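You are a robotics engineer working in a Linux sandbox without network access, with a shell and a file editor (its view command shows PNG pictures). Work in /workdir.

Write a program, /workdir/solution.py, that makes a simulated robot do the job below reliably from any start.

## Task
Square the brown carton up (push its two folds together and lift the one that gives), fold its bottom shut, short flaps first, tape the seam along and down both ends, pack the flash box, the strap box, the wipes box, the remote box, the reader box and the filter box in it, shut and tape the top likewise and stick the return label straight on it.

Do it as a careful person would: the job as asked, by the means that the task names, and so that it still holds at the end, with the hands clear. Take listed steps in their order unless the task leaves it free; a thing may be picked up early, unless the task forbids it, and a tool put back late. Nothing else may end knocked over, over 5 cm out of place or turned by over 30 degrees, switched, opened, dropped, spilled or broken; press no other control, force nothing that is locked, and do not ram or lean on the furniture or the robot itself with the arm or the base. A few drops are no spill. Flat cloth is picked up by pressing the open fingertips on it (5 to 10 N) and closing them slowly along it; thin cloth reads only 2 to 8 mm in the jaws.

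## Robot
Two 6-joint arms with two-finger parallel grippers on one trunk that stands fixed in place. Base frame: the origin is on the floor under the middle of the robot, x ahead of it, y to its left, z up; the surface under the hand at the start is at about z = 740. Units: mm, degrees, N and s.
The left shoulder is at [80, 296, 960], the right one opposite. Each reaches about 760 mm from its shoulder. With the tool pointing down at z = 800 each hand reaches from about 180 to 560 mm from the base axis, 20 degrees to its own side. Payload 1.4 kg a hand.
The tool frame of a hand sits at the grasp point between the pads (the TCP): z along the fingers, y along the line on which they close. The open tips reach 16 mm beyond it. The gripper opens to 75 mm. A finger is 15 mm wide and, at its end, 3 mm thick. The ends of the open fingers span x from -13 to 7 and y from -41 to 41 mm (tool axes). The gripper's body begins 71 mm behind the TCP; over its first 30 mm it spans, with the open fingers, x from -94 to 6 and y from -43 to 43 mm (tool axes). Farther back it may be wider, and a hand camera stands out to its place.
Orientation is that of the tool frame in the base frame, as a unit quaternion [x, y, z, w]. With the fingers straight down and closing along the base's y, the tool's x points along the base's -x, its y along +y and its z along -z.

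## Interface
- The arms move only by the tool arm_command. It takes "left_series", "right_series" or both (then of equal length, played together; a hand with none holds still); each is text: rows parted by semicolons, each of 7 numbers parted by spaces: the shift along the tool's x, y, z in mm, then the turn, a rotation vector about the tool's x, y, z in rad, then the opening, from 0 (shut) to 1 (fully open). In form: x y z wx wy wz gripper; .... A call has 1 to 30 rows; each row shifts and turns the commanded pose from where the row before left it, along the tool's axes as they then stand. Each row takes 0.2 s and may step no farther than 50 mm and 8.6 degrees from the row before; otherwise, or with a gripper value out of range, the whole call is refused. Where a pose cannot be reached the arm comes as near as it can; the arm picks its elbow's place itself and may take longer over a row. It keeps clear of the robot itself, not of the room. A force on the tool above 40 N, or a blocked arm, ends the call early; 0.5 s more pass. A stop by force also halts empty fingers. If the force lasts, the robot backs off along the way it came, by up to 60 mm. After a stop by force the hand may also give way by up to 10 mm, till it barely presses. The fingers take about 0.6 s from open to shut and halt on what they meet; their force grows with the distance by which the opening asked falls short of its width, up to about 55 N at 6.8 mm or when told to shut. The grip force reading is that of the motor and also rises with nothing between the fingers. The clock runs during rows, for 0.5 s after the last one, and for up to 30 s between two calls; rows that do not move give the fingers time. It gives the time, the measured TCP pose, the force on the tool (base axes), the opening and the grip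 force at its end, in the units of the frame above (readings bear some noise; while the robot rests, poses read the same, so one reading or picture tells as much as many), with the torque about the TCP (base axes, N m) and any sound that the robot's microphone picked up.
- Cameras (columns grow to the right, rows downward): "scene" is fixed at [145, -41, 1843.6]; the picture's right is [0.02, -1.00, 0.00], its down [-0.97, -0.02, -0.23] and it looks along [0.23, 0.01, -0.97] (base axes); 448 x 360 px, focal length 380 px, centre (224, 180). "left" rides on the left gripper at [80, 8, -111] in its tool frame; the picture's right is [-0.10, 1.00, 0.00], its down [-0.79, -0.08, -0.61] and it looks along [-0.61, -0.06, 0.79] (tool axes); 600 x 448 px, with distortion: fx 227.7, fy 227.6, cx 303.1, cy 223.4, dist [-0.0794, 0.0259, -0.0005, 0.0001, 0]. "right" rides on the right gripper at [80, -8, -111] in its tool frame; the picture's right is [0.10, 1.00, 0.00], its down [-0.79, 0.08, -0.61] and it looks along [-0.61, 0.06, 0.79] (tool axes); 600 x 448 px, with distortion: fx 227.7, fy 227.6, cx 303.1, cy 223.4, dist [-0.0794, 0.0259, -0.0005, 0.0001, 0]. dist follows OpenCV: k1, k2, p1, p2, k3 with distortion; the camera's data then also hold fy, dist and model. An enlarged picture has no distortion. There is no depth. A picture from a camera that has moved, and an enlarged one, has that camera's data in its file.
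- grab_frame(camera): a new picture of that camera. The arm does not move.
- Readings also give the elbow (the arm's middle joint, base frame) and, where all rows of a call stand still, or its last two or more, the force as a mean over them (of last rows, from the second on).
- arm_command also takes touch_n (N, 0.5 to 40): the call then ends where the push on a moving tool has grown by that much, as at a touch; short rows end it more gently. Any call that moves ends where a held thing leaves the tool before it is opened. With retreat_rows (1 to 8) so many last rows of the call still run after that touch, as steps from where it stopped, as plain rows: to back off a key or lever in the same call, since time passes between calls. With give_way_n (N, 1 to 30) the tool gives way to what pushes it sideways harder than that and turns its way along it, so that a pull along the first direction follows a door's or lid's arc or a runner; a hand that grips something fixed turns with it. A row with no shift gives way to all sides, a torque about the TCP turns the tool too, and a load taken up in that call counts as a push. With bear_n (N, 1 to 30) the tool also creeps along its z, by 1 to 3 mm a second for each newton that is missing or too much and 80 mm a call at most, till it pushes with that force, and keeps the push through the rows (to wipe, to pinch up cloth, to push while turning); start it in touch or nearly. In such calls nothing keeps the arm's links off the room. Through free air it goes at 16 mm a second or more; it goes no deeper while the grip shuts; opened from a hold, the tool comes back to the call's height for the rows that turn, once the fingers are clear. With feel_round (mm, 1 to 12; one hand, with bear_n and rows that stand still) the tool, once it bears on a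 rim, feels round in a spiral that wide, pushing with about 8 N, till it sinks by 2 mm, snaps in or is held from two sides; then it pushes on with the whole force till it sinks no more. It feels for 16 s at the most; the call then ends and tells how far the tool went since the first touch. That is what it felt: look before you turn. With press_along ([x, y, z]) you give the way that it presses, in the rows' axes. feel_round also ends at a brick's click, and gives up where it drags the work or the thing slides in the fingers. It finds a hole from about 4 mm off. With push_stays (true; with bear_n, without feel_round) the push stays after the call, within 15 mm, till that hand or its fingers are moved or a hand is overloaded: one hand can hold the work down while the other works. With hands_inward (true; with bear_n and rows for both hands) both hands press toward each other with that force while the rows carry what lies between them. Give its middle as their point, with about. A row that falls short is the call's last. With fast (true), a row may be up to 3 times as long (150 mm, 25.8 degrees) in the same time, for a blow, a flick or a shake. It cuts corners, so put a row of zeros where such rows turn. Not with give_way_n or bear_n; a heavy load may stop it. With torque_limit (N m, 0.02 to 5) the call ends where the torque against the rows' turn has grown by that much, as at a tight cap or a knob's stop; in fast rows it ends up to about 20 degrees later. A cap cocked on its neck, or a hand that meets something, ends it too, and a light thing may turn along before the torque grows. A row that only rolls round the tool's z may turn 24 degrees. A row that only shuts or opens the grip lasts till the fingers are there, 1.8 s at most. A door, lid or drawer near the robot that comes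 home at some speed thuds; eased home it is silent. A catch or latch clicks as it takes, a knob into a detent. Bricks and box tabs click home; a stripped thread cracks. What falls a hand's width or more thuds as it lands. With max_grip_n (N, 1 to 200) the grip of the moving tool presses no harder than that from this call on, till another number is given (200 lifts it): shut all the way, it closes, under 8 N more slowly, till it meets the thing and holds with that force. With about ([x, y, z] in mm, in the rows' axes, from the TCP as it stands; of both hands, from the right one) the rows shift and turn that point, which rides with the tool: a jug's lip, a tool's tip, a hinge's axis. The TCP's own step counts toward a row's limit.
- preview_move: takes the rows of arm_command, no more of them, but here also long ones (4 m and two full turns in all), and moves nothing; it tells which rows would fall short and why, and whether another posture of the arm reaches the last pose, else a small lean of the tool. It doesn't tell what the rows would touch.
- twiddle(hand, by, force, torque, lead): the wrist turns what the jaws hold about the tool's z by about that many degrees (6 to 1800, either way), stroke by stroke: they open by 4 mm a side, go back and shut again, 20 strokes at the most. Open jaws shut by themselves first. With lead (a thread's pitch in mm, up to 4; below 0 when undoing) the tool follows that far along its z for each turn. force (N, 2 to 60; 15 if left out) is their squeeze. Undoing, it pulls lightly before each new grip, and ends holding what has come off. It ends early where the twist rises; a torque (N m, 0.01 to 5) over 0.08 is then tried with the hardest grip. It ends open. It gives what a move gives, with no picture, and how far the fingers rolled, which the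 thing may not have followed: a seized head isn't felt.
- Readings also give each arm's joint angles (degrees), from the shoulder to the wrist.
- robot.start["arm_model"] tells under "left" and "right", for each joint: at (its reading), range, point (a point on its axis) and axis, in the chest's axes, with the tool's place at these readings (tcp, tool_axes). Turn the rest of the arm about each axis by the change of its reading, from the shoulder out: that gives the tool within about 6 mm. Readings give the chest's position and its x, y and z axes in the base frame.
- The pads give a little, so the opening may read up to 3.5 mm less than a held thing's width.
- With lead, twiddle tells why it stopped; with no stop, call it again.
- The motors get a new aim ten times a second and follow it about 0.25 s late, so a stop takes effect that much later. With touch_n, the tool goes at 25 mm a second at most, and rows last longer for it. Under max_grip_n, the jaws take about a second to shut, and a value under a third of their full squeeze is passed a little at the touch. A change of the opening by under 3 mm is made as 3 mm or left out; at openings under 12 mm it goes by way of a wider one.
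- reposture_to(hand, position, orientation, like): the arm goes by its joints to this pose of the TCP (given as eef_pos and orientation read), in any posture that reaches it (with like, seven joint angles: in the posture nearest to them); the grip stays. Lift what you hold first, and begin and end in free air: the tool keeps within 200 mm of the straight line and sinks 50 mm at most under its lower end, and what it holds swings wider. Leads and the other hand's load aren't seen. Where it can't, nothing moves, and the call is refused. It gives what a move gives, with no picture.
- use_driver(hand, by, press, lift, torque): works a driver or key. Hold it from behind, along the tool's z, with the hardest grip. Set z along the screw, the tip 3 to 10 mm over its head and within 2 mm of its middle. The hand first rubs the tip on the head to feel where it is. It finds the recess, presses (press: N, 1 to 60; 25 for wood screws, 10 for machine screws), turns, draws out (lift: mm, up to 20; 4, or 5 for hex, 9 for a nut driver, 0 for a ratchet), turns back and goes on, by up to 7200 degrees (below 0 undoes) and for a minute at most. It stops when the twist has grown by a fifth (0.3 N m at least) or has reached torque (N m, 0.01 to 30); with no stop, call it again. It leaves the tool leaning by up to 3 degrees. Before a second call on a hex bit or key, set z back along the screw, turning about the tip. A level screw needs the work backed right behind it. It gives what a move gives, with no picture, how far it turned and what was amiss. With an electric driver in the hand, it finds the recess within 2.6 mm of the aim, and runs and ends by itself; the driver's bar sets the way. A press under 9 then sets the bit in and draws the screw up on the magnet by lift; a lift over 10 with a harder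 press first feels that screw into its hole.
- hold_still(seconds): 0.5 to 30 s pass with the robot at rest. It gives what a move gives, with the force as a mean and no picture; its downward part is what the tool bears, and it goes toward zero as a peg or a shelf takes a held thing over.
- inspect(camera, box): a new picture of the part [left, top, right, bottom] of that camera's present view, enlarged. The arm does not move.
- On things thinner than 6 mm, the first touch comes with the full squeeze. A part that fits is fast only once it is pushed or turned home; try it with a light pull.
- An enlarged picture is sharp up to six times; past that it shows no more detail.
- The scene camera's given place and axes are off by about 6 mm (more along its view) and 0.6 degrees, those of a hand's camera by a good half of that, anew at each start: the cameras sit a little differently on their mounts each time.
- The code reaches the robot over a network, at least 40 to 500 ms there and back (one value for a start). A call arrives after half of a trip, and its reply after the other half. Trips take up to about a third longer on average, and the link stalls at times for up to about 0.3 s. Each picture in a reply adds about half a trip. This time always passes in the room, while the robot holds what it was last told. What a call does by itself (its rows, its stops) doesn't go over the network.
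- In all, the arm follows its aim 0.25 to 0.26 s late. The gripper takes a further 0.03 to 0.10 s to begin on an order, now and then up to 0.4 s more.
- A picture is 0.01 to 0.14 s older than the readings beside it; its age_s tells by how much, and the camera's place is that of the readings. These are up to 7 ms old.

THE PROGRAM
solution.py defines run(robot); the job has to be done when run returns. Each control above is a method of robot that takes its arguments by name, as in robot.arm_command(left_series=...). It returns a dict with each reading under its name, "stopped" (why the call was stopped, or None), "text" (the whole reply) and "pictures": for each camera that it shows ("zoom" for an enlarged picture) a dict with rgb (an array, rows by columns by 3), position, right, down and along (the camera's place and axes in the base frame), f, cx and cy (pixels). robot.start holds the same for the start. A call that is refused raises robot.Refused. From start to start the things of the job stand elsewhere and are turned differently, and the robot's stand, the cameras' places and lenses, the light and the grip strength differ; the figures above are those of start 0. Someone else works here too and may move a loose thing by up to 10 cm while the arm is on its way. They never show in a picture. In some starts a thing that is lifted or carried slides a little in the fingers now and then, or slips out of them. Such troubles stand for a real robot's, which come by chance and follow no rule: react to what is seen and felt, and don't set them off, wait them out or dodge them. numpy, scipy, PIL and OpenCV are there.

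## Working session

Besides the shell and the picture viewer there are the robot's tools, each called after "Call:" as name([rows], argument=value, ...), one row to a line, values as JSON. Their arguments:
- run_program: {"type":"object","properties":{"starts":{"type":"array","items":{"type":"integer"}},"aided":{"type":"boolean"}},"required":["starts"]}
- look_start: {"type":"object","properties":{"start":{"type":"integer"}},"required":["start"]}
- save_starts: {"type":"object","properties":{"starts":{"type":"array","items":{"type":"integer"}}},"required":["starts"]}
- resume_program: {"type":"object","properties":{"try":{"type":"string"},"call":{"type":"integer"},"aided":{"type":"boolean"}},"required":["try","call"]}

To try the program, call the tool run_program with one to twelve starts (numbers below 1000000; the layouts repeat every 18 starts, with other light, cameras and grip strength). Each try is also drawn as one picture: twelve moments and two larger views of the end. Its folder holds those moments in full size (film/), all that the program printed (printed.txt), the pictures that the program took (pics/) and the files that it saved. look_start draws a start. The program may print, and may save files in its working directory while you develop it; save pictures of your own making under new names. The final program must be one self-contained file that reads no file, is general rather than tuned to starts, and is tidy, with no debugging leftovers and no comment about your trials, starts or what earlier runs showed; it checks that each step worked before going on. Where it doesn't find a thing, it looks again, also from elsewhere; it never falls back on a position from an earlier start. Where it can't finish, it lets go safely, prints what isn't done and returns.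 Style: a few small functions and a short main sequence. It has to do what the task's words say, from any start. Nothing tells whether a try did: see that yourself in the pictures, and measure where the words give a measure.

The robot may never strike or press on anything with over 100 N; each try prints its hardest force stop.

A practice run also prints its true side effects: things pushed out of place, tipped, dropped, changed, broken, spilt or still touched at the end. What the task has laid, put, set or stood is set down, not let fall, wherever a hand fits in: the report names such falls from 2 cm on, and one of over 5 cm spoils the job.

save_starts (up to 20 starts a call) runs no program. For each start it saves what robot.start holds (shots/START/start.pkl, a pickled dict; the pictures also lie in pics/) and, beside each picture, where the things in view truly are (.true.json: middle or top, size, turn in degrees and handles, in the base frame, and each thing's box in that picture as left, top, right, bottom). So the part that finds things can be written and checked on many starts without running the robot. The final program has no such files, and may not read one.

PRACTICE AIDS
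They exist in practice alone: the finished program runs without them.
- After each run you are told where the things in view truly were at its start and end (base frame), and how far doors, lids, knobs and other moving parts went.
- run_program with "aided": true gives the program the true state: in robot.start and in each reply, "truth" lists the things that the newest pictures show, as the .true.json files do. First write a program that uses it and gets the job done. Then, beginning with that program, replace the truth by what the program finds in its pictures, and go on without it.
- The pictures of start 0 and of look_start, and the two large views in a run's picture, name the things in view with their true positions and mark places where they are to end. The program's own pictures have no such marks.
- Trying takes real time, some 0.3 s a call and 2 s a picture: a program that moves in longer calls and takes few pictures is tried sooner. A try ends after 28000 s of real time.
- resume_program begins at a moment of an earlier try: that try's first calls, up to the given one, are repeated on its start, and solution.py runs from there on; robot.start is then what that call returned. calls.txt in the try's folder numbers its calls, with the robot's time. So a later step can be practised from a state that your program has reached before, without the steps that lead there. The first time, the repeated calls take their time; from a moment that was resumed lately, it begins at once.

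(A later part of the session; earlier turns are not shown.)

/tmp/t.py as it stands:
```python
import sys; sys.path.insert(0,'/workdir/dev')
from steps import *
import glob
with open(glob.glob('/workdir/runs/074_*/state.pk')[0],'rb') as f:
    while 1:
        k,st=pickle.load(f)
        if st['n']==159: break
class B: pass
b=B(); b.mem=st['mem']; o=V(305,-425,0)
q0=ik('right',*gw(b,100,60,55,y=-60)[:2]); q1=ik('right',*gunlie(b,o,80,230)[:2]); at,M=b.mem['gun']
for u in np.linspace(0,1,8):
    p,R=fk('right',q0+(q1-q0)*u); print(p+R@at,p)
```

```bash
cd /workdir; cat dev/steps.py
```

```text
from calib import *
def square(b,o,yaw=0):
    M=rot(Z,yaw); at=lambda x,y,z: V(*o[:2],0)+M@V(x,y,z)
    L=M@lean(42,10); R=M@lean(-42,28); low=V(-2,-19,17); g=35/75
    lt=lambda y,z,F=(0,0,0): tip(at(-32,y,z),L,0,M@V(*F))
    rt=lambda y,z,F=(0,0,0),R=R: tip(at(-32,y,z),R,g,M@V(*F),low)
    b.play({'left':b.jline('left',*lt(118,830)[:2],0),'right':b.jline('right',*rt(-272,830)[:2],g)})
    b.both([lt(118,760)],[rt(-272,760)])
    b.go('right',rt(-272,735),touch_n=4); zr=tipat(b,'right',low)[2]
    b.go('right',rt(-272,zr+7))
    b.go('left',lt(118,735),touch_n=4); zl=tipat(b,'left')[2]
    b.go('left',lt(117,zl,(0,0,-2)))
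    b.go('right',rt(-257,zr+7,(0,3,0)),step=5); parts(b)
    def arc(th): return -110-150*np.cos(th*D),zr+2+150*np.sin(th*D)
    for th,F in((5,15),(10,15),(16,12),(30,6),(60,4),(88,3)):
        y,z=arc(th)
        b.both([lt(116,zl,(0,-F,-3))],[rt(y+3,z,(0,F,0))],step=6); parts(b)
    b.mem['sq']=(o,yaw,zr)
def over(b):
    o,yaw,zr=b.mem['sq']; M=rot(Z,yaw); at=lambda x,y,z: V(*o[:2],0)+M@V(x,y,z); g=35/75
    def rt(th,F,r=143): return tip(at(-25,-108-r*np.cos(th*D),744+r*np.sin(th*D)),M@lean(-42+max(0,th-90)*.5,20),g,M@V(*F))
    b.go('right',rt(92,(0,2.5,-8)),step=5); parts(b)
    b.go('left',tip(at(-32,145,775),M@lean(42,10),0),tip(at(-32,300,900),lean(30,10),0),step=15); parts(b)
    for th,F in((110,(0,1,-7)),(128,(0,0,-4)),(146,(0,0,-3)),(120,(0,0,-2)),(90,(0,0,0))):
        b.go('right',rt(th,F),step=8); parts(b)
    b.go('right',rt(85,(0,0,0),190),step=8); parts(b)
H=('left','right'); S={'left':1,'right':-1}
def clamp(h,c,yaw,a,out=0,F=0,side=48,half=111.5):
    s=S[h]; M=rot(Z,yaw)
    return tip(c+M@V(0,s*(half+out),0),M@rot(Y,-a)@rot(X,-s*side)@DOWN,0,M@V(0,-s*F,0),V(-2,-3*s,16))
def carry(b,way,step=15,**k):
    b.both(*[[clamp(h,*w,**k) for w in way] for h in H],step=step)
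def reach(b,c,yaw,a,up=90,**k):
    b.play({h:b.jline(h,*clamp(h,c+Z*up,yaw,a,35,**k)[:3]) for h in H})
    carry(b,[(c,yaw,a,20)],**k); carry(b,[(c,yaw,a,0,0),(c,yaw,a,0,5)],step=5,**k)
def leave(b,c,yaw,a,up=90,**k):
    carry(b,[(c,yaw,a,0,0),(c,yaw,a,25,0)],step=5,**k); carry(b,[(c+Z*up,yaw,a,35,0)],**k)
def shortflaps(b,c,yaw,zh,fwd=20):
    M=rot(Z,yaw)
    def w(h,be,r=62,lift=0):
        s=S[h]; d=V(0,-s*np.sin(be*D),np.cos(be*D)); n=V(0,s*np.cos(be*D),np.sin(be*D))
        side=np.interp(be,(0,80,150),(45,30,18)); f=np.interp(be,(0,60,150),(fwd,8,3))
        return tip(V(*c[:2],zh)+M@(V(0,s*110,0)+d*r+n*(1.5+lift)),M@rot(Y,-f)@rot(X,-s*side)@DOWN@rot(Z,90*s),0,M@(-n*(2 if be>10 and not lift else 0)))
    b.log([[int(margin(h,*w(h,be)[:2])) for be in(0,30,60,90,150)] for h in H])
    b.play({h:b.jline(h,*w(h,0,lift=30)[:3]) for h in H})
    for bs in((0,20,40),(60,75,90),(105,120,135),(150,)):
        b.both(*[[w(h,be) for be in bs] for h in H],step=10); carton(b)
    b.both(*[[w(h,be,lift=1) for be in(130,110,90)]+[w(h,90,lift=120)] for h in H],step=10); carton(b)
def hug(h,c,yaw,a,out=0,F=0,side=27,half=111.5):
    s=S[h]; M=rot(Z,yaw)
    return tip(c+M@V(0,s*(half+out),0),M@rot(Y,-a)@rot(X,-s*side)@DOWN,0,M@V(0,-s*F,0),V(-2,-4*s,14))
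def hugs(b,way,step=15,tag='',**k):
    b.both(*[[hug(h,*w,**k) for w in way] for h in H],step=step,tag=tag)
def hugon(b,c,yaw,a,up=70,F=9,**k):
    b.play({h:b.jline(h,*hug(h,c+Z*up,yaw,a,35,**k)[:3]) for h in H})
    hugs(b,[(c,yaw,a,20)],**k); hugs(b,[(c,yaw,a,0,0),(c,yaw,a,0,F)],step=5,**k)
def hugoff(b,c,yaw,a,up=70,a1=None,**k):
    hugs(b,[(c,yaw,a,0,0),(c,yaw,a,25,0)],step=5,**k); hugs(b,[(c+Z*up,yaw,a if a1 is None else a1,35,0)],**k)
def quarter(b,c,yaw,end,yaw1,far,a0=60,F=9):
    """turn by 90 deg, the near end up; far: how far the far lower edge lies beyond the grip"""
    hugon(b,c,yaw,a0,F=F); carton(b); low=c[2]-740
    for ts in((0,),(15,30),(45,60),(75,90)):
        way=[]
        for t in ts:
            p=c+(V(*end,0)-c)*t/90; p[2]=740+low*np.cos(t*D)+far*np.sin(t*D)+16
            way.append((p,yaw+(yaw1-yaw)*t/90,a0-t,0,F))
        hugs(b,way); parts(b)
    p=V(*end,740+far-2); hugs(b,[(p,yaw1,a0-90,0,F)],step=4); carton(b)
    hugoff(b,p,yaw1,a0-90,60,0); parts(b)
def cpose(b):
    T=b.truth; l,r=[V(*T[f'brown carton {h} wall']['centre']) for h in H]
    return (l+r)/2,np.arctan2(r[0]-l[0],l[1]-r[1])/D
def shift(b,c,yaw,c1,yaw1,a=15,F=7):
    hugon(b,c,yaw,a,F=F); hugs(b,[(c+Z*14,yaw,a,0,F),(c1+Z*14,yaw1,a,0,F),(c1-Z*3,yaw1,a,0,F)],step=10); hugoff(b,c1,yaw1,a,110,25)
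def caz(b):
    c,yaw=cpose(b); return V(*c[:2],0),yaw-90
def swivel(b,c,az,c1,az1,z,fwd=40):
    """drag the carton by its far long flap"""
    w=lambda c,az,up,g: (c+rot(Z,az)@V(0,74,z+up),rot(Z,az)@lean(0,fwd),g)
    b.jmove('left',*w(c,az,45,.6)); b.go('left',w(c,az,0,.6),step=10); b.go('left',w(c,az,0,0))
    b.go('left',*[w(c+(c1-c)*k/8,az+(az1-az)*k/8,3,0) for k in range(9)],w(c1,az1,0,0),step=10,turn=4)
    b.go('left',w(c1,az1,0,.6)); b.go('left',w(c1,az1,50,.6))
def gunspot(b):
    t=b.truth['red tape gun']; G=rot(Z,t['yaw']); return V(*t['centre'])-G@V(94,17,0),t['yaw']
def gunpick(b,o,yaw,phi,flip,gf):
    G=rot(Z,yaw); R=G@lean(0,phi)@rot(Z,flip); p=o+G@V(gf,0,0); p[2]=767
    b.log('pick margin',margin('right',p,R),margin('right',p+Z*90,R))
    b.jmove('right',p+Z*90,R,.8); b.go('right',(p,R,.8),step=12); b.hold(.5); b.go('right',(p,R,0))
    o=V(*o[:2],769); b.mem['gun']=(R.T@(o+G@ROLLER-p),R.T@G); b.load['right']=[(4.6,R.T@(o+G@V(60,10,4)-p))]
def gunlie(b,o,yaw,up): return gunway(b,V(*o[:2],769+up)+rot(Z,yaw)@ROLLER,rot(Z,yaw))
def gundrop(b,o,yaw):
    b.go('right',gunlie(b,o,yaw,4),step=8); b.load['right']=[]; b.go('right',gunlie(b,o,yaw,0))
    b.go('right',(None,None,.8)); b.by('right',Z*90,step=15); del b.mem['gun']
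def flapway(h,c,az,zh,be,s,r=60,lift=0,F=2,over=0):
    k=S[h]; M=rot(Z,az); d=V(0,-k*np.sin(be*D),np.cos(be*D)); n=V(0,k*np.cos(be*D),np.sin(be*D))
    return tip(V(*c[:2],zh)+M@(V(s,k*(74-over),0)+d*r+n*(1.5+lift)),M@rot(Z,30 if k>0 else -5)@rot(X,-k*55)@DOWN,0,M@(-n*F),V(-2,-3*k,16))
def longflaps(b,c,az,zh):
    ss={'left':-25,'right':15}
    b.log([[int(margin(h,*flapway(h,c,az,zh,be,ss[h])[:2])) for be in(0,30,60,90)] for h in H])
    b.play({h:b.jline(h,*flapway(h,c,az,zh,0,ss[h],r=100,lift=35,F=0)[:3]) for h in H})
    b.both(*[[flapway(h,c,az,zh,0,ss[h],lift=20,F=0)] for h in H],step=15)
    for bs in((0,15,30),(45,60),(75,90)):
        b.both(*[[flapway(h,c,az,zh,be,ss[h],F=min(4.5,be/14)) for be in bs] for h in H],step=8); parts(b)
def caz(b):
    t=b.truth['brown carton inside']; return V(*t['top'][:2],0),(t['yaw']+135)%180-135
def longflaps(b,c,az,zh):
    sw=lambda h,be: -15-S[h]*np.interp(be,(55,80),(0,18))
    b.play({h:b.jline(h,*flapway(h,c,az,zh,0,-15,r=100,lift=35,F=0)[:3]) for h in H})
    b.both(*[[flapway(h,c,az,zh,0,-15,r=66,lift=l,F=0) for l in(20,2)] for h in H],step=10)
    for bs in((0,8,15),(22,30),(45,60),(75,90)):
        b.both(*[[flapway(h,c,az,zh,be,sw(h,be),r=63,F=5.5) for be in bs] for h in H],step=8); parts(b)
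def flaps(b,tag=''):
    b.truth={k:v for k,v in b.truth.items() if 'carton' not in k}; b.grab('scene'); b.grab('left'); b.grab('right')
    b.log('>>',tag,b.last['t'],' '.join(''.join(w[0] for w in k.split()[2:])+'=%.1f'%v['now'] for k,v in sorted(b.truth.items()) if 'now' in v),b.truth.get('brown carton inside'),[v for k,v in b.truth.items() if 'tape' in k and k!='red tape gun'])
def shortflaps(b,c,yaw,zh,deep=138,fwd=20):
    M=rot(Z,yaw)
    def w(h,be,r=62,lift=0):
        s=S[h]; d=V(0,-s*np.sin(be*D),np.cos(be*D)); n=V(0,s*np.cos(be*D),np.sin(be*D))
        side=np.interp(be,(0,80,150,170),(45,30,18,8)); f=np.interp(be,(0,60,150),(fwd,8,3))
        return tip(V(*c[:2],zh)+M@(V(0,s*110,0)+d*r+n*(1.5+lift)),M@rot(Y,-f)@rot(X,-s*side)@DOWN@rot(Z,90*s),0,M@(-n*(3 if be>5 and not lift else 0)))
    b.play({h:b.jline(h,*w(h,0,lift=30)[:3]) for h in H})
    b.both(*[[w(h,x) for x in np.linspace(0,deep,12)] for h in H],step=10); b.hold(9); flaps(b)
    b.log([np.arctan2(110-S[h]*(M.T@(tipat(b,h)-c))[1],tipat(b,h)[2]-zh)/D for h in H])
    b.both(*[[w(h,be,lift=2) for be in(125,105,85)]+[w(h,90,lift=120)] for h in H],step=10); flaps(b)
def home(b,hs=H): b.play({h:b.jline(h,*fk(h,V(-20,0,110,60,90,0)),0) for h in hs})
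def pin(b,s,y,F,up=0,Fy=0,Fs=0):
    c,az=b.mem['c']; M=rot(Z,az)
    return tip(V(*c[:2],b.mem['top']+up)+M@V(s,y,0),M@rot(Z,22)@rot(X,-59)@DOWN,0,M@V(Fs,Fy,-F),V(-2,-3,16))
def gw(b,s,z,al,F=(0,0),y=0):
    c,az=b.mem['c']; M=rot(Z,az)
    return gunway(b,V(*c[:2],b.mem['top']+z)+M@V(s,y,0),gunaxes(az,al),M@V(F[0],0,F[1]))
def gunrel(b,tag=''):
    c,az=b.mem['c']; M=rot(Z,az); P,G=gunnow(b); G=M.T@G
    b.log('   roller',tag,M.T@(P-V(*c[:2],b.mem['top'])),'al %.1f'%(np.arctan2(-G[2,0],G[2,1])/D),'n',G[:,2]/D,'F',M.T@b.F('right'))
def sidelook(b,P,C,r=70):
    """left camera near C (carton frame) sees P, the hand staying left of the seam"""
    c,az=b.mem['c']; M=rot(Z,az); o=V(*c[:2],b.mem['top']); P=o+M@V(*P); C0=o+M@V(*C); h='left'
    rng=np.random.default_rng(0); best=(9e9,None); q0=b.q(h)
    for _ in range(9000):
        q=rng.uniform(LO+8,HI-8); q[0]=rng.uniform(-30,45); q[1]=rng.uniform(0,70); q[2]=rng.uniform(30,150)
        p,R=fk(h,q); C=p+R@V(80,8,-111); v=R.T@unit(P-C)
        if min(p[2],C[2]-30)<850 or min(p[0],C[0])<230 or min((M.T@(a-o))[1] for a in(p,C,p+R@V(-90,0,-90)))<115 or v@unit(V(-.2,0,.95))<.75 or v[0]<-.45 or max(p[0],C[0])>650: continue
        k=np.linalg.norm(C-C0)
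        if k<best[0]: best=(k,(p,R))
    b.log('look',best[0]); b.jmove(h,*best[1],0); b.hold(.5); return zoomat(b,h,P,r)
def endlooks(b):
    c,az=b.mem['c']; M=rot(Z,az); o=V(*c[:2],b.mem['top']); b.view(o,170)
    P=o+M@V(110,0,-25); h='left'; rng=np.random.default_rng(0); best=(9e9,None)
    for _ in range(14000):
        q=rng.uniform(LO+8,HI-8); q[0]=rng.uniform(-10,45); q[1]=rng.uniform(30,90); q[2]=rng.uniform(25,100)
        p,R=fk(h,q); C=p+R@V(80,8,-111); v=R.T@unit(P-C); pts=np.array([p+R@TIP,C,p+R@V(-90,0,-90)]); loc=(pts-o)@M
        if pts[:,2].min()<850 or ((loc[:,1]<115)&(loc[:,2]<40)).any() or v@unit(V(-.4,0,.9))<.75 or v[0]<-.85 or (v[0]>-.65 and abs(v[1])<.45) or (pts[:,0]>590+(pts[:,2]-740)*.45).any(): continue
        k=-unit(C-P)@M[:,0]
        if k<best[0]: best=(k,(p,R))
    b.log('look',best[0]); b.jmove(h,*best[1],0); b.hold(.5); return zoomat(b,h,P,70)
def quarter2(b,c,yaw,end,far,a0=62,F=8,half=76.5,c1=None):
    k=dict(half=half); low=c[2]-740
    hugon(b,c,yaw,a0,F=F,up=60,**k); way=[]
    for t in range(0,91,15):
        p=c+(V(*end,0)-c)*t/90; p[2]=740+low*np.cos(t*D)+far*np.sin(t*D)+14
        way.append((p,yaw*max(0,1-t/45),a0-t,0,F))
    hugs(b,way,**k); parts(b)
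    p=V(*end,740+far-2); hugs(b,[(p,0,a0-90,0,F)],step=4,**k)
    hugoff(b,p,0,a0-90,40,0,**k); parts(b)
BOX={'flash':(52,88,40),'strap':(44,90,32),'wipes':(48,76,28),'remote':(40,74,26),'reader':(42,66,22),'filter':(54,54,20)}
def corridor(a): return np.interp(a,(-20,-10,0,10,20,30,40),(-30,-11,8,27,45,61,75))
def packbox(b,name,c,az,y,floor,a0,off,a1,s=None):
    """a0: lean at the pick; off: grip's place along the box; a1: lean at the set-down"""
    t=b.truth[name+' box']; w,l,h=BOX[name]; yaw=(t['yaw']+180)%180-90; G=rot(Z,yaw); M=rot(Z,az); L='left'
    up=max(h-4,22); p=V(*t['centre'])+G@V(off,0,up-h/2); R=lean(0,a0,yaw); g=min(1,(w+24)/75)
    b.jmove(L,p+G@V(-20,0,70),R,g); b.go(L,(p+Z*35,R,g),(p,R,g),step=12); b.go(L,(p,R,0),max_grip_n=15); b.hold(.5)
    b.go(L,(p+Z*30,R,0),(p+G@V(-20,0,70),R,0),step=12); b.hold(1,'held',[L])
    s=corridor(a1) if s is None else s; tl=-y*.36
    at=lambda s,y,z,a,tl: (V(*c[:2],z)+M@V(s,y,0),lean(tl,a,az),0)
    ae=max(a1,24); se=min(corridor(ae)+4,98-l/2+off)
    b.jmove(L,V(390,230,985),lean(0,max(a0,15),-10),0); b.jmove(L,*at(se,0,985,ae,0))
    zz=floor+up+2
    am=(ae+a1)/2; way=[at(se,0,930,ae,0),at(corridor(am),0,880,am,0),at(s,y*.5,840,a1,tl*.5),at(s,y,zz+30,a1,tl),at(s,y,zz,a1,tl)]
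    b.go(L,*way,step=10); b.hold(.5); g=(w+10)/75; b.go(L,(None,None,g)); b.view(c+Z*800,130)
    b.go(L,*[(p,R,g) for p,R,_ in way[-2::-1]],(*at(se,0,985,ae,0)[:2],g),step=15)
    b.jmove(L,V(390,230,985),lean(0,15,-10)); b.view(c+Z*800,130); c1,az1=caz(b); t=b.truth[name+' box']
    b.log('>>',name,'carton',c1,az1,'box',rot(Z,-az1)@(V(*t['centre'])-c1),t['yaw']-az1,t['tilt']); return c1,az1
def corridor(a): return np.interp(a,(-25,-15,0,10,20,30,40),(-48,-30,3,22,41,58,74))
def packbox(b,name,c,az,y,floor,a0,a1,s=None):
    t=b.truth[name+' box']; w,l,h=BOX[name]; yaw=(t['yaw']+180)%180-90; G=rot(Z,yaw); M=rot(Z,az); L='left'
    up=max(h-4,22); p=V(*t['centre'])+G@V(0,0,up-h/2); R=lean(0,a0,yaw); g=min(1,(w+24)/75)
    b.jmove(L,p+G@V(-20,0,70),R,g); b.go(L,(p+Z*35,R,g),(p,R,g),step=12); b.go(L,(p,R,0),max_grip_n=25); b.hold(.5)
    b.go(L,(p+Z*30,R,0),(p+G@V(-20,0,70),R,0),step=12)
    s=corridor(a1) if s is None else s; tl=-y*.42
    at=lambda s,y,z,a,tl: (V(*c[:2],z)+M@V(s,y,0),lean(tl,a,az),0)
    ae=max(a1,5); se=corridor(ae)
    b.jmove(L,V(360,230,985),lean(0,max(a0,15),-45),0); b.jmove(L,*at(se,0,980,ae,-8))
    zz=floor+up+4
    way=[at(se,0,900,ae,0),at(s,y*.3,840,a1,tl*.3),at(s,y,zz+30,a1,tl),at(s,y,zz,a1,tl)]
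    b.go(L,*way,step=10); b.hold(.5); g=(w+8)/75; b.go(L,(None,None,g))
    b.go(L,*[(p,R,g) for p,R,_ in way[-2::-1]],(*at(se,0,960,ae,-8)[:2],g),step=15)
    b.jmove(L,V(360,260,985),lean(0,15,-20)); b.view(c+Z*800,130); c1,az1=caz(b); t=b.truth[name+' box']
    b.log('>>',name,'carton',c1,az1,'box',rot(Z,-az1)@(V(*t['centre'])-c1),t['yaw']-az1,t['tilt']); return c1,az1
def shove(b,c,az):
    M=rot(Z,az); L='left'; g=56/75
    at=lambda s,z,a: tip(V(*c[:2],z)+M@V(s,0,0),lean(0,a,az),g,None,V(3,0,16))
    b.jmove(L,*at(72,935,38)[:2],g); b.go(L,at(76,850,38),at(78,760,38),step=12)
    b.go(L,at(60,759,28),at(40,758,18),at(20,758,8),at(-3,758,-3),step=6); b.go(L,at(4,765,0),at(8,850,2),at(20,935,12),step=12)
    b.jmove(L,V(360,260,985),lean(0,15,-20)); b.view(c+Z*800,130); c1,az1=caz(b)
    b.log('>> shove',c1,az1,[rot(Z,-az1)@(V(*b.truth[n+' box']['centre'])-c1) for n in('remote','wipes')]); return c1,az1
def topshort(b,c,yaw,zh,deep):
    M=rot(Z,yaw)
    def w(h,be,r=62,lift=0):
        s=S[h]; d=V(0,-s*np.sin(be*D),np.cos(be*D)); n=V(0,s*np.cos(be*D),np.sin(be*D))
        side=np.interp(be,(0,80,150,170),(45,30,18,8)); f=np.interp(be,(0,60,150),(20,8,3))
        return tip(V(*c[:2],zh)+M@(V(0,s*110,0)+d*r+n*(1.5+lift)),M@rot(Y,-f)@rot(X,-s*side)@DOWN@rot(Z,90*s),0,M@(-n*(3 if be>5 and not lift else 0)))
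    b.play({h:b.jline(h,*w(h,0,r=100,lift=30)[:3]) for h in H}); b.both(*[[w(h,0,lift=20)] for h in H])
    b.both(*[[w(h,min(x,deep[h])) for x in np.linspace(0,138,12)] for h in H],step=10); b.hold(9); flaps(b)
    b.both(*[[w(h,min(be,deep[h]),lift=2) for be in(125,105,85)]+[w(h,90,lift=120)] for h in H],step=10); flaps(b)
def swivel(b,h,c,az,c1,az1,z,fwd=45):
    w=lambda c,az,up,g: (c+rot(Z,az)@V(0,S[h]*77,z+up),rot(Z,az)@lean(0,fwd),g)
    b.jmove(h,*w(c,az,55,.6)); b.go(h,w(c,az,0,.6),step=10); b.go(h,w(c,az,0,0),max_grip_n=200)
    b.go(h,*[w(c+(c1-c)*k/8,az+(az1-az)*k/8,3,0) for k in range(9)],w(c1,az1,0,0),step=10,turn=4)
    b.go(h,w(c1,az1,0,.6)); b.go(h,w(c1,az1,55,.6))
def caz(b,near=-45):
    t=b.truth['brown carton inside']; return V(*t['top'][:2],0),(t['yaw']-near+90)%180-90+near
def packbox(b,name,c,az,y,floor,a0,a1,tl):
    t=b.truth[name+' box']; w,l,h=BOX[name]; yaw=(t['yaw']+180)%180-90; G=rot(Z,yaw); M=rot(Z,az); L='left'
    up=max(h+1,22); off=max(0,l/2-36); p=V(*t['centre'])+G@V(off,0,up-h/2); R=lean(0,a0,yaw); g=min(1,(w+24)/75)
    b.jmove(L,p+G@V(-20,0,70),R,g); b.go(L,(p+Z*35,R,g),(p,R,g),step=12); b.go(L,(p,R,0),max_grip_n=25); b.hold(.5)
    b.go(L,(p+Z*30,R,0),(p+G@V(-20,0,70),R,0),step=12)
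    s=np.interp(a1,(10,20,28,35),(22,40,53,62))-16*np.sin(a1*D); tl=-np.sign(y)*tl
    at=lambda s,y,z,a,tl: (V(*c[:2],z)+M@V(s,y,0),lean(tl,a,az),0)
    b.jmove(L,V(360,230,985),lean(0,max(a0,15),az/2),0); b.jmove(L,*at(s+10,0,980,a1,0))
    zz=floor+up+6
    way=[at(s+10,0,865,a1,0),at(s,y*.3,835,a1,tl*.3),at(s,y,max(zz+12,812),a1,tl),at(s,y,zz,a1,tl)]
    b.go(L,*way,step=10); b.hold(.5); g=(w+8)/75; b.go(L,(None,None,g))
    b.go(L,*[(p,R,g) for p,R,_ in way[-2::-1]],(*at(s+10,0,960,a1,0)[:2],g),step=15)
    b.jmove(L,V(360,260,985),lean(0,15,-20)); b.view(c+Z*800,130); c1,az1=caz(b,az); t=b.truth[name+' box']
    b.log('>>',name,'carton',c1,az1,'box',rot(Z,-az1)@(V(*t['centre'])-c1),t['yaw']-az1,t['tilt']); return c1,az1
def packbox(b,name,c,az,y,floor,a0,a1,tl,s=55):
    t=b.truth[name+' box']; w,l,h=BOX[name]; yaw=(t['yaw']+180)%180-90; G=rot(Z,yaw); M=rot(Z,az); L='left'
    up=max(h-4,22); p=V(*t['centre'])+G@V(0,0,up-h/2)+V(0,5,0); R=lean(0,a0,yaw); g=min(1,(w+24)/75)
    b.jmove(L,p+G@V(-20,0,70),R,g); b.go(L,(p+Z*35,R,g),(p,R,g),step=12); b.go(L,(p,R,0),max_grip_n=25); b.hold(.5)
    b.go(L,(p+Z*30,R,0),(p+G@V(-20,0,70),R,0),step=12)
    s=s-(up-h/2)*np.sin((a1-a0)*D); tl=-np.sign(y)*tl
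    at=lambda s,y,z,a,tl: (V(*c[:2],z)+M@V(s,y,0),lean(tl,a,az),0)
    b.jmove(L,V(360,230,985),lean(0,max(a0,15),az/2),0); b.jmove(L,*at(s-3,0,980,a1,0))
    zz=floor+up+6+l/2*abs(np.sin((a1-a0)*D))*.5
    way=[at(s-3,0,865,a1,0),at(s-3,y*.3,835,a1,tl*.3),at(s,y,max(zz+12,812),a1,tl),at(s,y,zz,a1,tl)]
    b.go(L,*way,step=10); b.hold(.5); g=(w+8)/75; b.go(L,(None,None,g))
    b.go(L,*[(p,R,g) for p,R,_ in way[-2::-1]],(*at(s-3,0,960,a1,0)[:2],g),step=15)
    b.jmove(L,V(360,260,985),lean(0,15,-20)); b.view(c+Z*800,130); c1,az1=caz(b,az); t=b.truth[name+' box']
    b.log('>>',name,'carton',c1,az1,'box',rot(Z,-az1)@(V(*t['centre'])-c1),t['yaw']-az1,t['tilt']); return c1,az1
def presser(c,az,s,y,z,F,a=25,tl=-4):
    M=rot(Z,az); return tip(V(*c[:2],z)+M@V(s,y,0),lean(tl,a,az),0,M@V(*F))
def planq(b,c,az,zh=843):
    L,R=H; fw=lambda h,be,s,**k: flapway(h,c,az,zh,be,s,**k)
    b.play({L:b.jline(L,*presser(c,az,-58,28,950,(0,0,0))[:3]),R:b.jline(R,*fw(R,0,-15,r=100,lift=35,F=0)[:3])})
    b.go(L,presser(c,az,-58,28,875,(0,0,0)),presser(c,az,-52,28,845,(0,0,-3)),presser(c,az,-50,28,826,(0,0,-13)),step=8); flaps(b,'short held')
    b.go(R,*[fw(R,0,-15,r=66,lift=l,F=0) for l in(20,2)],step=10)
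    b.go(R,*[fw(R,be,-15,r=63,F=4.5) for be in(0,8,15,22,30)],step=8); flaps(b,'30')
    b.go(R,*[fw(R,be,np.interp(be,(30,80),(-15,15)),r=60,F=5.5) for be in(45,60,75,90)],fw(R,90,15,r=60,F=12),step=8); flaps(b,'90')
    b.go(L,presser(c,az,-52,28,850,(0,0,0)),presser(c,az,-70,32,950,(0,0,0)),step=12)
    b.jmove(L,*fw(L,0,-15,r=120,lift=45,F=0)[:3]); flaps(b,'left out')
    b.go(L,*[fw(L,0,-15,r=66,lift=l,F=0) for l in(20,2)],step=10)
    b.go(L,*[fw(L,be,-15,r=63,F=4.5) for be in(0,8,15,22,30)],step=8); flaps(b,'30')
    b.go(L,*[fw(L,be,np.interp(be,(30,80),(-15,-33)),r=63,F=5.5) for be in(45,60,75,90)],step=8); flaps(b,'90')
def stroke(b,y):
    L,R=H; g=lambda s,z,al,F=(0,0): gw(b,s,z,al,F,y)
    b.jmove(R,*gw(b,150,120,55,y=-110)[:3]); b.jmove(R,*g(150,50,62)[:3]); b.go(R,g(150,0,70),g(140,-52,82)); gunrel(b); gun(b)
    b.go(R,g(127,-52,82),step=5); b.both([pin(b,-40,-14,12,Fs=5)],[g(121.5,-52,82,(-9,0))],step=5); gunrel(b)
    b.go(R,g(121.5,-8,82,(-9,0)),step=3); gunrel(b)
    b.both([pin(b,-40,-14,12)],[g(124,16,80)],step=5); b.go(R,g(100,18,76),g(100,11.5,76,(0,-7)),step=4); gunrel(b)
    b.go(R,g(60,11.5,68,(0,-7)),g(30,11.5,58,(0,-7)),step=4); gunrel(b); flaps(b)
    b.go(L,pin(b,-40,-14,0,up=12),pin(b,-20,50,0,up=12),pin(b,-20,50,12),step=10)
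    b.go(R,g(-40,11.5,50,(0,-7)),g(-100,11.5,42,(0,-7)),step=4); gunrel(b)
    b.go(R,g(-104,14,42),g(-126,14,40),g(-126,-14,38),step=4)
    b.both([pin(b,-20,50,20,Fs=-5)],[g(-121.5,-14,38,(9,0))],step=5); b.go(R,g(-121.5,-60,38,(9,0)),step=4); gunrel(b)
    b.go(R,g(-121.5,-60,52,(9,0)),turn=1.5); b.both([pin(b,-20,50,12)],[g(-140,-55,52)],step=5); b.go(R,g(-150,40,50)); flaps(b)
    b.go(L,pin(b,-20,50,0,up=5),pin(b,-20,110,0,up=70))
def flat(yaw,pitch,flip=1):
    """tool pointing along yaw, pitched down, its jaws closing upright"""
    return rot(Z,yaw)@rot(Y,pitch)@frame(X,y=Z*flip)
def planq(b,c,az,zh=843):
    L,R=H; fw=lambda h,be,s,**k: flapway(h,c,az,zh,be,s,**k); M=rot(Z,az)
    def held(F):
        w=fw(R,90,15,r=58); return w[:3]+((M@V(*F),w[3][1]),)
    b.play({L:b.jline(L,*presser(c,az,-58,28,950,(0,0,0))[:3]),R:b.jline(R,*fw(R,0,-15,r=100,lift=35,F=0)[:3])})
    b.go(L,presser(c,az,-58,28,875,(0,0,0)),presser(c,az,-52,28,845,(0,0,-3)),presser(c,az,-50,28,826,(0,0,-13)),step=8)
    b.go(R,*[fw(R,0,-15,r=66,lift=l,F=0) for l in(20,2)],step=10)
    b.both([presser(c,az,-50,28,826,(0,-4,-13))]*5,[fw(R,be,-15,r=64,F=5) for be in(0,8,15,22,30)],step=8); flaps(b,'30')
    b.go(R,*[fw(R,be,np.interp(be,(30,80),(-15,15)),r=62,F=5.5) for be in(45,60,75,90)],held((0,0,-15)),step=8); flaps(b,'90')
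    b.go(L,presser(c,az,-52,28,850,(0,0,0)),presser(c,az,-70,32,950,(0,0,0)),step=12)
    b.jmove(L,*fw(L,0,-15,r=120,lift=45,F=0)[:3])
    b.go(L,*[fw(L,0,-15,r=66,lift=l,F=0) for l in(20,2)],step=10)
    b.both([fw(L,be,-15,r=64,F=5) for be in(0,8,15,22,30)],[held((0,4,-15))]*5,step=8); flaps(b,'30')
    b.both([fw(L,be,np.interp(be,(30,80),(-15,-33)),r=63,F=5.5) for be in(45,60,75,90)],[held((0,f,-12)) for f in(3,2,1,0)],step=8); flaps(b,'90')
def label(b,c,az,top=845.5):
    L,R=H; b.grab('scene'); t=b.truth['return label']; o=V(*t['centre'])+V(0,5,0); yaw=t['yaw']+90; G=rot(Z,yaw); M=rot(Z,az)
    p=o+G@V(-57,0,5); T=flat(yaw,25,-1); g=.45
    b.jmove(R,p+G@V(-35,0,80),T,g); b.go(R,(p+G@V(-35,0,10),T,g),(p,T,g),step=10); b.go(R,(p,T,0))
    b.go(R,(p+G@V(-25,0,25),T,0),(p+G@V(-25,0,60),T,0),(p+G@V(-10,0,140),T,0),step=8)
    at=lambda s,z,y=-30: V(*c[:2],top)+M@V(s,y,z)
    def lab(tag):
        b.truth.pop('return label',0); b.view(at(0,0),150); t=b.truth.get('return label'); zoomat(b,R,at(0,0),130)
        if t: b.log('>>',tag,M.T@(V(*t['centre'])-at(0,0,0)),t['yaw']+90-az,t['tilt'],t['foot_top_z'])
    T=flat(az,28,-1); w=lambda s,z,g=0: tip(at(s,z),T,g)
    b.jmove(R,*w(-45,120)[:3]); b.go(R,w(-45,80),step=10); lab('above')
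    b.go(R,w(-45,62),step=3); lab('touch')
    b.go(R,w(-52,45),w(-60,25),w(-64,6),step=3); lab('down')
    pr=lambda s,z,F: tip(at(s,z),M@lean(35,15),0,V(0,0,-F),V(-2,-3,16))
    b.jmove(L,*pr(15,60,0)[:3]); b.go(L,pr(15,2,0),pr(15,0,8),step=8); lab('pressed')
    b.go(R,w(-64,8,.15)); lab('opened'); b.go(R,w(-100,15,.15),w(-130,50,.15),step=4); lab('out'); home(b,[R])
    b.go(L,pr(-75,0,8),pr(-75,10,0),pr(-10,10,0),pr(-10,0,8),pr(32,0,8),pr(32,60,0),step=6); home(b); lab('end')
```

```bash
cd /workdir; cat dev/ca.py dev/t.py; cat dev/hooks.py; cat dev/exp.py; cat solution.py; cat dev/dry.py; cat tools/build tools/l
```

```text
from hooks import *
import hooks
np.set_printoptions(precision=1)
def tq(h,q):
    frames=chain(h,q); return sum(torques(frames,frames[j][0]+frames[j][1]@vec(*at),-w*Z,j) for j,w,at in WEIGHTS)
def build(run,st):
    S=shots(run,st); G.truth=S[-1]['truth']; out=[]; n=pickle.load(open(f'/workdir/runs/{run:03d}_start{st}/s_cal.pk','rb'))['n']; things=[TRAY,FLAT,GUN,FEEDER]; S=[d for d in S if d['n']<n][1:]
    for i,d in enumerate(S):
        h=None if 'finger' not in d['where'] else d['cam'] if d['cam']!='scene' else S[i+1]['cam']
        out.append(Shot(d['cam'],h,h and d['arms'][h]['joints'],h and d['arms'][h]['width'],d['v']))
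    T=[true_place(t.name).facing(0) for t in things]
    c=Calibration(out,things,[search([out[k].view],t.shape,[T[k]]) for k,t in enumerate(things)]); c.T=np.array(T); return c
def solve2(c,extra=None,pin=False,rounds=(0,20,10,6,6),k=3):
    for reach in rounds:
        c.gather(reach); w=np.concatenate([np.full(len(m),np.sqrt(k/max(len(m),k))) for _,_,m in c.sightings])
        def res(x):
            m=c.misses(x)/1.5; r=[w*np.sign(m)*np.sqrt(2*np.log1p(m*m/2)),x/c.sizes]
            if pin: r.append(((c.places+x[30:42].reshape(4,3)-c.T)/(1,1,.4)).ravel())
            return np.concatenate(r)
        o=least_squares(res,c.errors,x_scale=c.sizes,max_nfev=7); c.errors=o.x
    return 2*o.cost
def show(c,cost):
    x=c.errors; print('%.0f %.2f'%(cost,np.median(abs(c.misses(x)))),x[:6],x[6:12],x[12:18],x[18:21],x[24:27],'|',(c.places+x[30:42].reshape(4,3)-c.T)[:,:2].ravel(),x[42:] if len(x)>42 else '')
if __name__=='__main__':
  for st in(0,39,44,45,53):
    c=build(92,st); show(c,solve2(c)); pickle.dump(c,open(f'c{st}.pk','wb')); show(c,solve2(c,pin=True,rounds=(6,)))
from ca import *
import sol
L0=sol.LINKS.copy()
class C2(Calibration):
    def frames(self, errors):
        scene, offsets, mounts = self.split(errors); e=errors[42:]
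        things = [(vec(x, y, 0), rot(Z, yaw)) for x, y, yaw in self.places + errors[30:42].reshape(-1, 3)]
        tools={}
        for k,hand in enumerate(HANDS):
            q=np.array([s.q for s in self.shots if s.hand == hand]) + offsets[hand]
            if self.mode=='gear': t=tq(hand,q); q=q+e[:6]*t*vec(0,.05,.05,.5,.5,0)+e[6:]*np.tanh(t/.05)
            p,R=forward(hand,q)
            if self.mode=='sep': p=forward(hand,q+e[6*k:6*k+6])[0]
            if self.mode=='alpha': p0=forward(hand,q-offsets[hand])[0]; p=p+e[0]*(p0-p)
            if self.mode=='wrist': p0=forward(hand,q-offsets[hand]*(0,0,0,1,1,1))[0]; p=p+e[0]*(p0-p)
            if self.mode=='home': q0=Arm(hand,start(self.st)).q; p=p+e[0]*(forward(hand,q0)[0]-forward(hand,q0+offsets[hand])[0])
            if self.mode=='home2': q0=Arm(hand,start(self.st)).q; p=p+e[0]*(forward(hand,q0)[0]-forward(hand,q0+offsets[hand]*(0,0,0,1,1,1))[0])
            if self.mode=='chest': M=turned(e[3:6]); p=(p-960*Z)@M.T+960*Z+e[:3]; R=M@R
            if self.mode=='shift': p=p+e[3*k:3*k+3]
            if self.mode=='tool': p=p+R@e[3*k:3*k+3]
            if self.mode=='toolrot': R=R@turned(e[3*k:3*k+3])
            if self.mode=='base6': M=turned(e[6*k+3:6*k+6]); p=(p-shoulder(hand))@M.T+shoulder(hand)+e[6*k:6*k+3]; R=M@R
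            tools[hand]=zip(p,R)
        for shot in self.shots:
            tool, lens = shot.hand and next(tools[shot.hand]), shot.view.given
            yield (lens.nudged(mounts[shot.hand]).carried(*tool) if shot.camera in HANDS else lens.nudged(scene), things + [tool])

import functools; start=functools.cache(start)
for st in(45,53,44,39,0):
  for mode,sz in dict(shift=[8]*6,sep=[1,1,1,2.5,2.5,2.5]*2,alpha=[1],wrist=[1],home=[1],home2=[1]).items():
    c=pickle.load(open(f'c{st}.pk','rb')); c.__class__=C2; c.mode=mode; c.st=st; c.sizes=np.r_[c.sizes,sz]; c.errors=np.r_[c.errors,np.zeros(len(sz))]
    cost=solve2(c,pin=True,rounds=(6,6)); print(st,mode,'%.0f %.2f'%(cost,np.median(abs(c.misses(c.errors)))),c.errors[42:],c.errors[6:18] if len(sz)>1 else '')
"""development aids: logs, saved pictures, truth"""
import pickle,sys,glob,os,time,traceback,numpy as np,cv2
import sol
from sol import *
np.set_printoptions(precision=1,suppress=True,linewidth=250)
class G: n=0; t=0; truth={}; f=None; rig=None; cpu=0
def log(*a):
    if G.f is None: G.f=open('log.txt','w')
    print(' '.join(str(x) for x in a).replace('[ ','[').replace('  ',' ').replace('  ',' '),file=G.f,flush=True)
class Spy:
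    def __init__(s,robot): s.robot=robot; s.start=robot.start; s.Refused=robot.Refused; s.note(robot.start)
    def note(s,r):
        G.t=r.get('t',G.t); G.last=r
        for t in r.get('truth',[]): G.truth[t['name']]=dict(t,n=G.n)
    def __getattr__(s,name):
        def f(**k):
            G.n+=1; r=getattr(s.robot,name)(**k); s.note(r); return r
        return f
def where():
    return '/'.join([f.name for f in traceback.extract_stack() if f.filename.endswith(('sol.py','exp.py')) and f.name not in('run','play','move','go','picture','view','note','looks','<listcomp>','attempt','<lambda>')][-3:])
def state(rig,arms,extra=''):
    r=G.last; more={k:v for k,v in r.items() if not k.startswith(('left','right','chest','stop')) and k not in('t','text','pictures','truth')}
    more.update({k:v for k,v in r.items() if 'out of reach' in k})
    for a in arms:
        at=a.aim.at if a.aim.at.any() else TIP; p=a.point(at)
        log(f'#{G.n} t={G.t} {where()} {a.hand[0]} p{p} e{p-a.aim.tcp-a.aim.R@at} F{a.force} w{a.width} q{a.q.round().astype(int)}',(r.get('stopped') or '')[:70],more or '',extra); more=''
_play=Rig.play
def play(s,rows,options):
    for a in rows:
        m=min(slack(w.joints(a.hand)) for w,_ in rows[a])
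        if m<0: log('LIMIT',where(),a.hand,round(m),min((w.joints(a.hand) for w,_ in rows[a]),key=slack))
    r=_play(s,rows,options); state(s,rows); return r
Rig.play=play
_pic=Rig.picture
def picture(s,points,camera):
    rgb,given=_pic(s,points,camera); G.rgb=rgb; return rgb,given
Rig.picture=picture
_view=Rig.view
def view_(s,points,camera='scene',**k):
    v=_view(s,points,camera,**k)
    pickle.dump(dict(png=cv2.imencode('.png',G.rgb)[1],kinds=cv2.imencode('.png',v.kinds)[1],lens=tuple(v.lens),raw=tuple(v.given),cam=camera,where=where(),truth=dict(G.truth),n=G.n,wood=s.wood[camera],
        arms={h:dict(q=a.q,joints=a.joints(),width=a.width,reading=a.reading,held=a.load.balls,force=a.force) for h,a in s.arms.items()}),open(f'p{G.n:04d}_{camera}.pkl','wb'))
    return v
Rig.view=view_
def load(f):
    d=pickle.load(open(f,'rb')); d['rgb']=cv2.imdecode(d.pop('png'),1); d['lens']=Lens(*d['lens']); d['raw']=Lens(*d['raw'])
    if 'kinds' in d: d['v']=View(d['lens'],cv2.imdecode(d['kinds'],0),d['raw'])
    return d
TRUE={'tray':('loan tray',90),'carton':('brown carton',90),'tape gun':('red tape gun',0),'label feeder':('return label',90)}
def true_place(name):
    k,off=TRUE.get(name,(name,90)); t=G.truth.get(k)
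    return t and Place(*(t['handles'][0] if 'gun' in k else t['centre'])[:2],t['yaw']+off)
_note=Bench.note
def note(s,thing,place):
    t=true_place(thing.name); d=None if t is None else vec(place.x-t.x,place.y-t.y,wrap(place.yaw-t.yaw,180))
    log(f'@{G.n} {where()} {thing.name}',vec(*place),'' if d is None else f'off{d}'); return _note(s,thing,place)
Bench.note=note
_solve=Calibration.solve
def solve(s):
    t=time.process_time(); r=_solve(s); x=s.errors
    log('CAL %.2f'%r,len(s.sightings),len(s.misses(x)),x[:6],x[6:12],x[12:18],x[18:24],x[24:30],'cpu %.0f'%(time.process_time()-t)); return r
Calibration.solve=solve
def save(job,name):
    job.wait(); r=job.robot; job.robot=None
    pickle.dump(dict(job=job,n=G.n,truth=G.truth,name=name),open(f's_{name}.pk','wb')); job.robot=r; log(f'=== {name} call {G.n} t={G.t} cpu {time.process_time():.0f}')
def restore(robot):
    d=pickle.load(open(open('/workdir/dev/from').read().strip(),'rb')); job=d['job']; job.robot=robot; G.n=d['n']; G.truth=d['truth']
    for a in job.arms.values(): a.read(robot.start)
    return job,d['name']
def shots(run,start=None,cam='*'):
    fs=glob.glob(f'/workdir/runs/{run:03d}_start{"*" if start is None else start}/p[0-9]*_{cam}.pkl')
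    return sorted((load(f) for f in fs),key=lambda d:d['n'])
def montage(ims,cols=4,h=300,out='m',names=None):
    ims=[cv2.resize(i,(int(i.shape[1]*h/i.shape[0]),h),interpolation=cv2.INTER_AREA if i.shape[0]>h else cv2.INTER_CUBIC) for i in ims]; w=max(i.shape[1] for i in ims)
    m=np.zeros((h*((len(ims)+cols-1)//cols),w*min(cols,len(ims)),3),'uint8')
    for k,i in enumerate(ims):
        m[k//cols*h:k//cols*h+h,k%cols*w:k%cols*w+i.shape[1]]=i
        if names: cv2.putText(m,str(names[k]),(k%cols*w+2,k//cols*h+12),0,.4,(0,255,255))
    cv2.imwrite(f'/workdir/pics/{out}.png',m[...,::-1])
PAL=np.array([(255,0,255),(220,200,160),(140,90,50),(255,140,0),(0,130,130),(255,0,0),(0,200,0),(0,0,255),(255,255,0),(128,128,128),(0,0,0),(255,255,255)],'uint8')
def start(n): return pickle.load(open(f'/workdir/shots/{n}/start.pkl','rb'))
def draw(rgb,lens,shape,k=2):
    im=cv2.resize(rgb,None,fx=k,fy=k,interpolation=cv2.INTER_CUBIC)
    for p,_ in shape: cv2.polylines(im,[cv2.convexHull((lens.project(p)*16*k-8).astype(np.int32))],True,(0,255,255),1,cv2.LINE_AA,4)
    return im
from hooks import *
def run(robot):
    job=Bench(robot); job.calibrate(); save(job,'cal'); job.survey()
    for t in (TRAY,FLAT,GUN,FEEDER):
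        if t.name in job.places: job.find(t,free=HANDS)
    v=job.view(around(points_of(placed(TRAY.shape,*job.places['tray'])),30))
    for b in BOXES: nt(job,b,job.spot(b,[v],[g for g in job.guesses(b,v) if g.y>50]))
    for t in (GUN,FEEDER):
        if t.name in job.places:
            P=points_of(placed(t.shape,*job.places[t.name])); job.travel(RIGHT,job.outlook(RIGHT,P.mean(0),vec(-.2,0,1))); v=job.view(around(P,30),RIGHT); nt(job,t,job.spot(t,[v],[job.places[t.name]]))
    job.rest(RIGHT,2)
    for t in (FLAT,TRAY):
        if t.name not in job.places: continue
        P=points_of(placed(t.shape,*job.places[t.name])); job.travel(LEFT,job.outlook(LEFT,P.mean(0),vec(-.2,0,1))); v=job.view(around(P,30),LEFT); nt(job,t,job.spot(t,[v],[job.places[t.name]]))
    for b in BOXES: nt(job,b,job.spot(b,[v],[g for g in job.guesses(b,v) if g.y>50]))

def nt(job,t,p):
    if p: job.note(t,p)
    else: log('@ none',t.name)
import sys, traceback; sys.path.insert(0,'/workdir/dev')
import hooks, exp
def run(robot):
    try: exp.run(hooks.Spy(robot))
    except Exception: hooks.log(traceback.format_exc()[-900:])
"""dry.py start: plays exp.run on ideal arms"""
import sys,os,json; from hooks import *
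n=int(sys.argv[1]); st=pickle.load(open(f'/workdir/shots/{n}/start.pkl','rb'))
T=[t for f in glob.glob(f'/workdir/shots/{n}/pics/*.true.json') for t in json.load(open(f))['things']]
class Fake:
    Refused=ValueError
    def __init__(s):
        s.start=dict(st,truth=T); s.p={h:Arm(h,st).reading for h in HANDS}; s.g={h:75 for h in HANDS}; s.t=0
    def read(s):
        r=dict(t=round(s.t,1),stopped=None)
        for h,(p,R) in s.p.items():
            q=inverse(h,p,R); k=SIDE[h]; r.update({h+'_eef_pos':list(p),h+'_orientation':Rotation.from_matrix(R).as_quat(),h+'_joint angles':[-k*q[0],q[1],0,q[2],q[3],90-k*q[4],-k*q[5]],h+'_wrist_force':[0,0,0.],h+'_gripper_width':s.g[h],h+'_grip_force':0})
        return r
    def arm_command(s,**k):
        for h in s.p:
            for row in k.get(h+'_series','').split(';'):
                if not row: continue
                v=vec(*row.split()); p,R=s.p[h]; s.p[h]=(p+R@v[:3],R@Rotation.from_rotvec(v[3:6]).as_matrix()); s.g[h]=75*v[6]; s.t+=.2
                assert norm(v[:3])<=50 and np.degrees(norm(v[3:6]))<=8.6,('LONG ROW',h,v)
        return s.read()
    def hold_still(s,**k): return s.read()
    def inspect(s,camera,**k): return dict(pictures={"zoom":st["pictures"][camera]})
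os.makedirs('/tmp/dry',exist_ok=True); os.chdir('/tmp/dry')
import exp
try: exp.run(Spy(Fake()))
finally: os.system("grep -vE '^#' log.txt; grep '^#' log.txt | tail -1")
#!/bin/bash
cd /workdir; cat src/[0-9]*.py > dev/sol.py
#!/bin/bash
d=$(ls -d /workdir/runs/* | tail -1); echo $d; cat $d/log.txt | sed 's/  */ /g; s/\[ /[/g; s/ \]/]/g' | cut -c1-${W:-260} | tail -${1:-100}
```

```bash
cd /workdir; cat dev/exp_old.py; grep -n "def gunaxes" -A40 dev/lib.py
```

```text
from steps import *
def run(robot):
    b=Bot(robot); b.grab('scene'); c,az=caz(b,0); e=V(0,2,0); L,R=H
    for a in(('flash',28,748,28,32,17),('strap',-27,748,28,32,17),('wipes',-36,780,12,24,13,50),('remote',42,788,12,24,13,50)):
        c,az=packbox(b,a[0],c+e,az,*a[1:])
    home(b); swivel(b,'right',c,az,V(385,25,0),90,900); home(b); b.view(c+Z*800,130); c,az=caz(b,-90); b.log(c,az)
    for a in(('reader',31,748,20,26,17,48),('filter',-29,748,20,26,17,48)):
        if abs(az+90)>10: c,az=V(385,25,0),-90
        c,az=packbox(b,a[0],c+e,az,*a[1:])
    if abs(az+90)>10: c,az=V(385,25,0),-90
    home(b); topshort(b,c,az+90,839,dict(right=145,left=100)); home(b); b.view(c+Z*800,130)
    swivel(b,'left',c,az,V(450,40,0),-22,900); home(b); b.view(c+Z*800,160); c,az=caz(b,-22); b.log(c,az)
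    if abs(az+22)>10: c,az=V(450,40,0),-22
    c=c+V(0,5,0); b.hold(); planq(b,c,az); b.view(c+Z*800,160)
    b.mem['c']=(c,az); b.mem['top']=845.5
    b.go(L,pin(b,-40,11,5),pin(b,-40,-14,3),pin(b,-40,-14,12),step=5)
    b.go(R,flapway(R,c,az,843,90,15,F=0,lift=3),flapway(R,c,az,843,90,15,r=10,F=0,lift=90)); home(b,[R]); flaps(b); gun(b)
    o,yaw=gunspot(b); gunpick(b,o,yaw,15,180,50); b.go(R,gunlie(b,o,yaw,40),gunlie(b,o,yaw,230),step=15); b.hold()
    stroke(b,16); home(b,[L])
    b.go(R,gw(b,-100,70,50),gw(b,100,130,55,y=-60)); b.jmove(R,*gunlie(b,o,yaw,230)[:3]); gundrop(b,o,yaw); home(b); b.view(c+Z*800,160); gun(b)
    b.hold(); label(b,c,az)
242:def gunaxes(az,al,roll=0):
243-    F=rot(Z,az)@X; f=F*np.cos(al*D)-Z*np.sin(al*D); u=F*np.sin(al*D)+Z*np.cos(al*D)
244-    return rot(F,roll)@np.column_stack([f,u,np.cross(f,u)])
245-def gunway(b,P,G,F=None,g=0):
246-    """way point that puts the roller's middle at P with gun axes G"""
247-    at,M=b.mem['gun']; return tip(P,G@M.T,g,F,at)
248-def gunnow(b):
249-    at,M=b.mem['gun']; p,R=b.pose('right'); return p+R@at,R@M
250-def gun(b,cam='scene'):
251-    b.truth.pop('red tape gun',None); b.grab(cam); t=b.truth.get('red tape gun',{})
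252-    P,G=gunnow(b) if 'gun' in b.mem else (V(0,0,0),np.eye(3))
253-    b.log('   GUN',t.get('centre'),t.get('yaw'),t.get('tilt'),t.get('handles'),'| mine',P+G@(V(94,17,0)-ROLLER),P-G@ROLLER,'roller',P,'al %.0f'%(np.arctan2(-G[2,0],G[2,1])/D),[k for k in b.truth if 'tape' in k and k!='red tape gun'])
254-def aim(h,C,P,up=Z):
255-    """tool pose that puts the hand's camera at C looking at P"""
256-    s=1 if h=='left' else -1
257-    M=np.column_stack([unit(V(-.1*s,1,0)),unit(V(-.79,-.08*s,-.61)),unit(V(-.61,-.06*s,.79))])
258-    z=unit(P-C); x=unit(np.cross(z,up)); A=np.column_stack([x,np.cross(z,x),z]); R=Rot.from_matrix(A@M.T).as_matrix()
259-    return C-R@V(80,8*s,-111),R
260-def lookpose(h,P,d,dist=260,zmin=800,keep=130):
261-    """a reachable pose whose camera sees P from about the direction d, the fingers off to the side"""
262-    rng=np.random.default_rng(0); best=(9e9,None); s=1 if h=='left' else -1
263-    for _ in range(6000):
264-        q=rng.uniform(LO+8,HI-8); q[0]=rng.uniform(-40,80); q[1]=rng.uniform(-20,80); q[2]=rng.uniform(30,160)
265-        p,R=fk(h,q); C=p+R@V(80,8*s,-111); v=R.T@unit(P-C)
266-        if min(p[2],C[2]-30)<zmin or min(p[0],C[0])<230 or np.linalg.norm(p-P)<keep or v@unit(V(-.3,0,.95))<.8 or v[0]<-.5: continue
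267-        c=np.linalg.norm(C-P-unit(d)*dist)
268-        if c<best[0]: best=(c,(p,R))
269-    return best[1]
270-def peek(b,h,P,d,r=60,**k):
271-    b.jmove(h,*lookpose(h,P,d,**k),1); b.hold(.5); return zoomat(b,h,P,r)
272-def parts(b):
273-    carton(b); b.log('     ',' '.join(''.join(w[0] for w in k.split()[2:])+str(V(*v['centre'])) for k,v in b.truth.items() if k.endswith('wall')))
```

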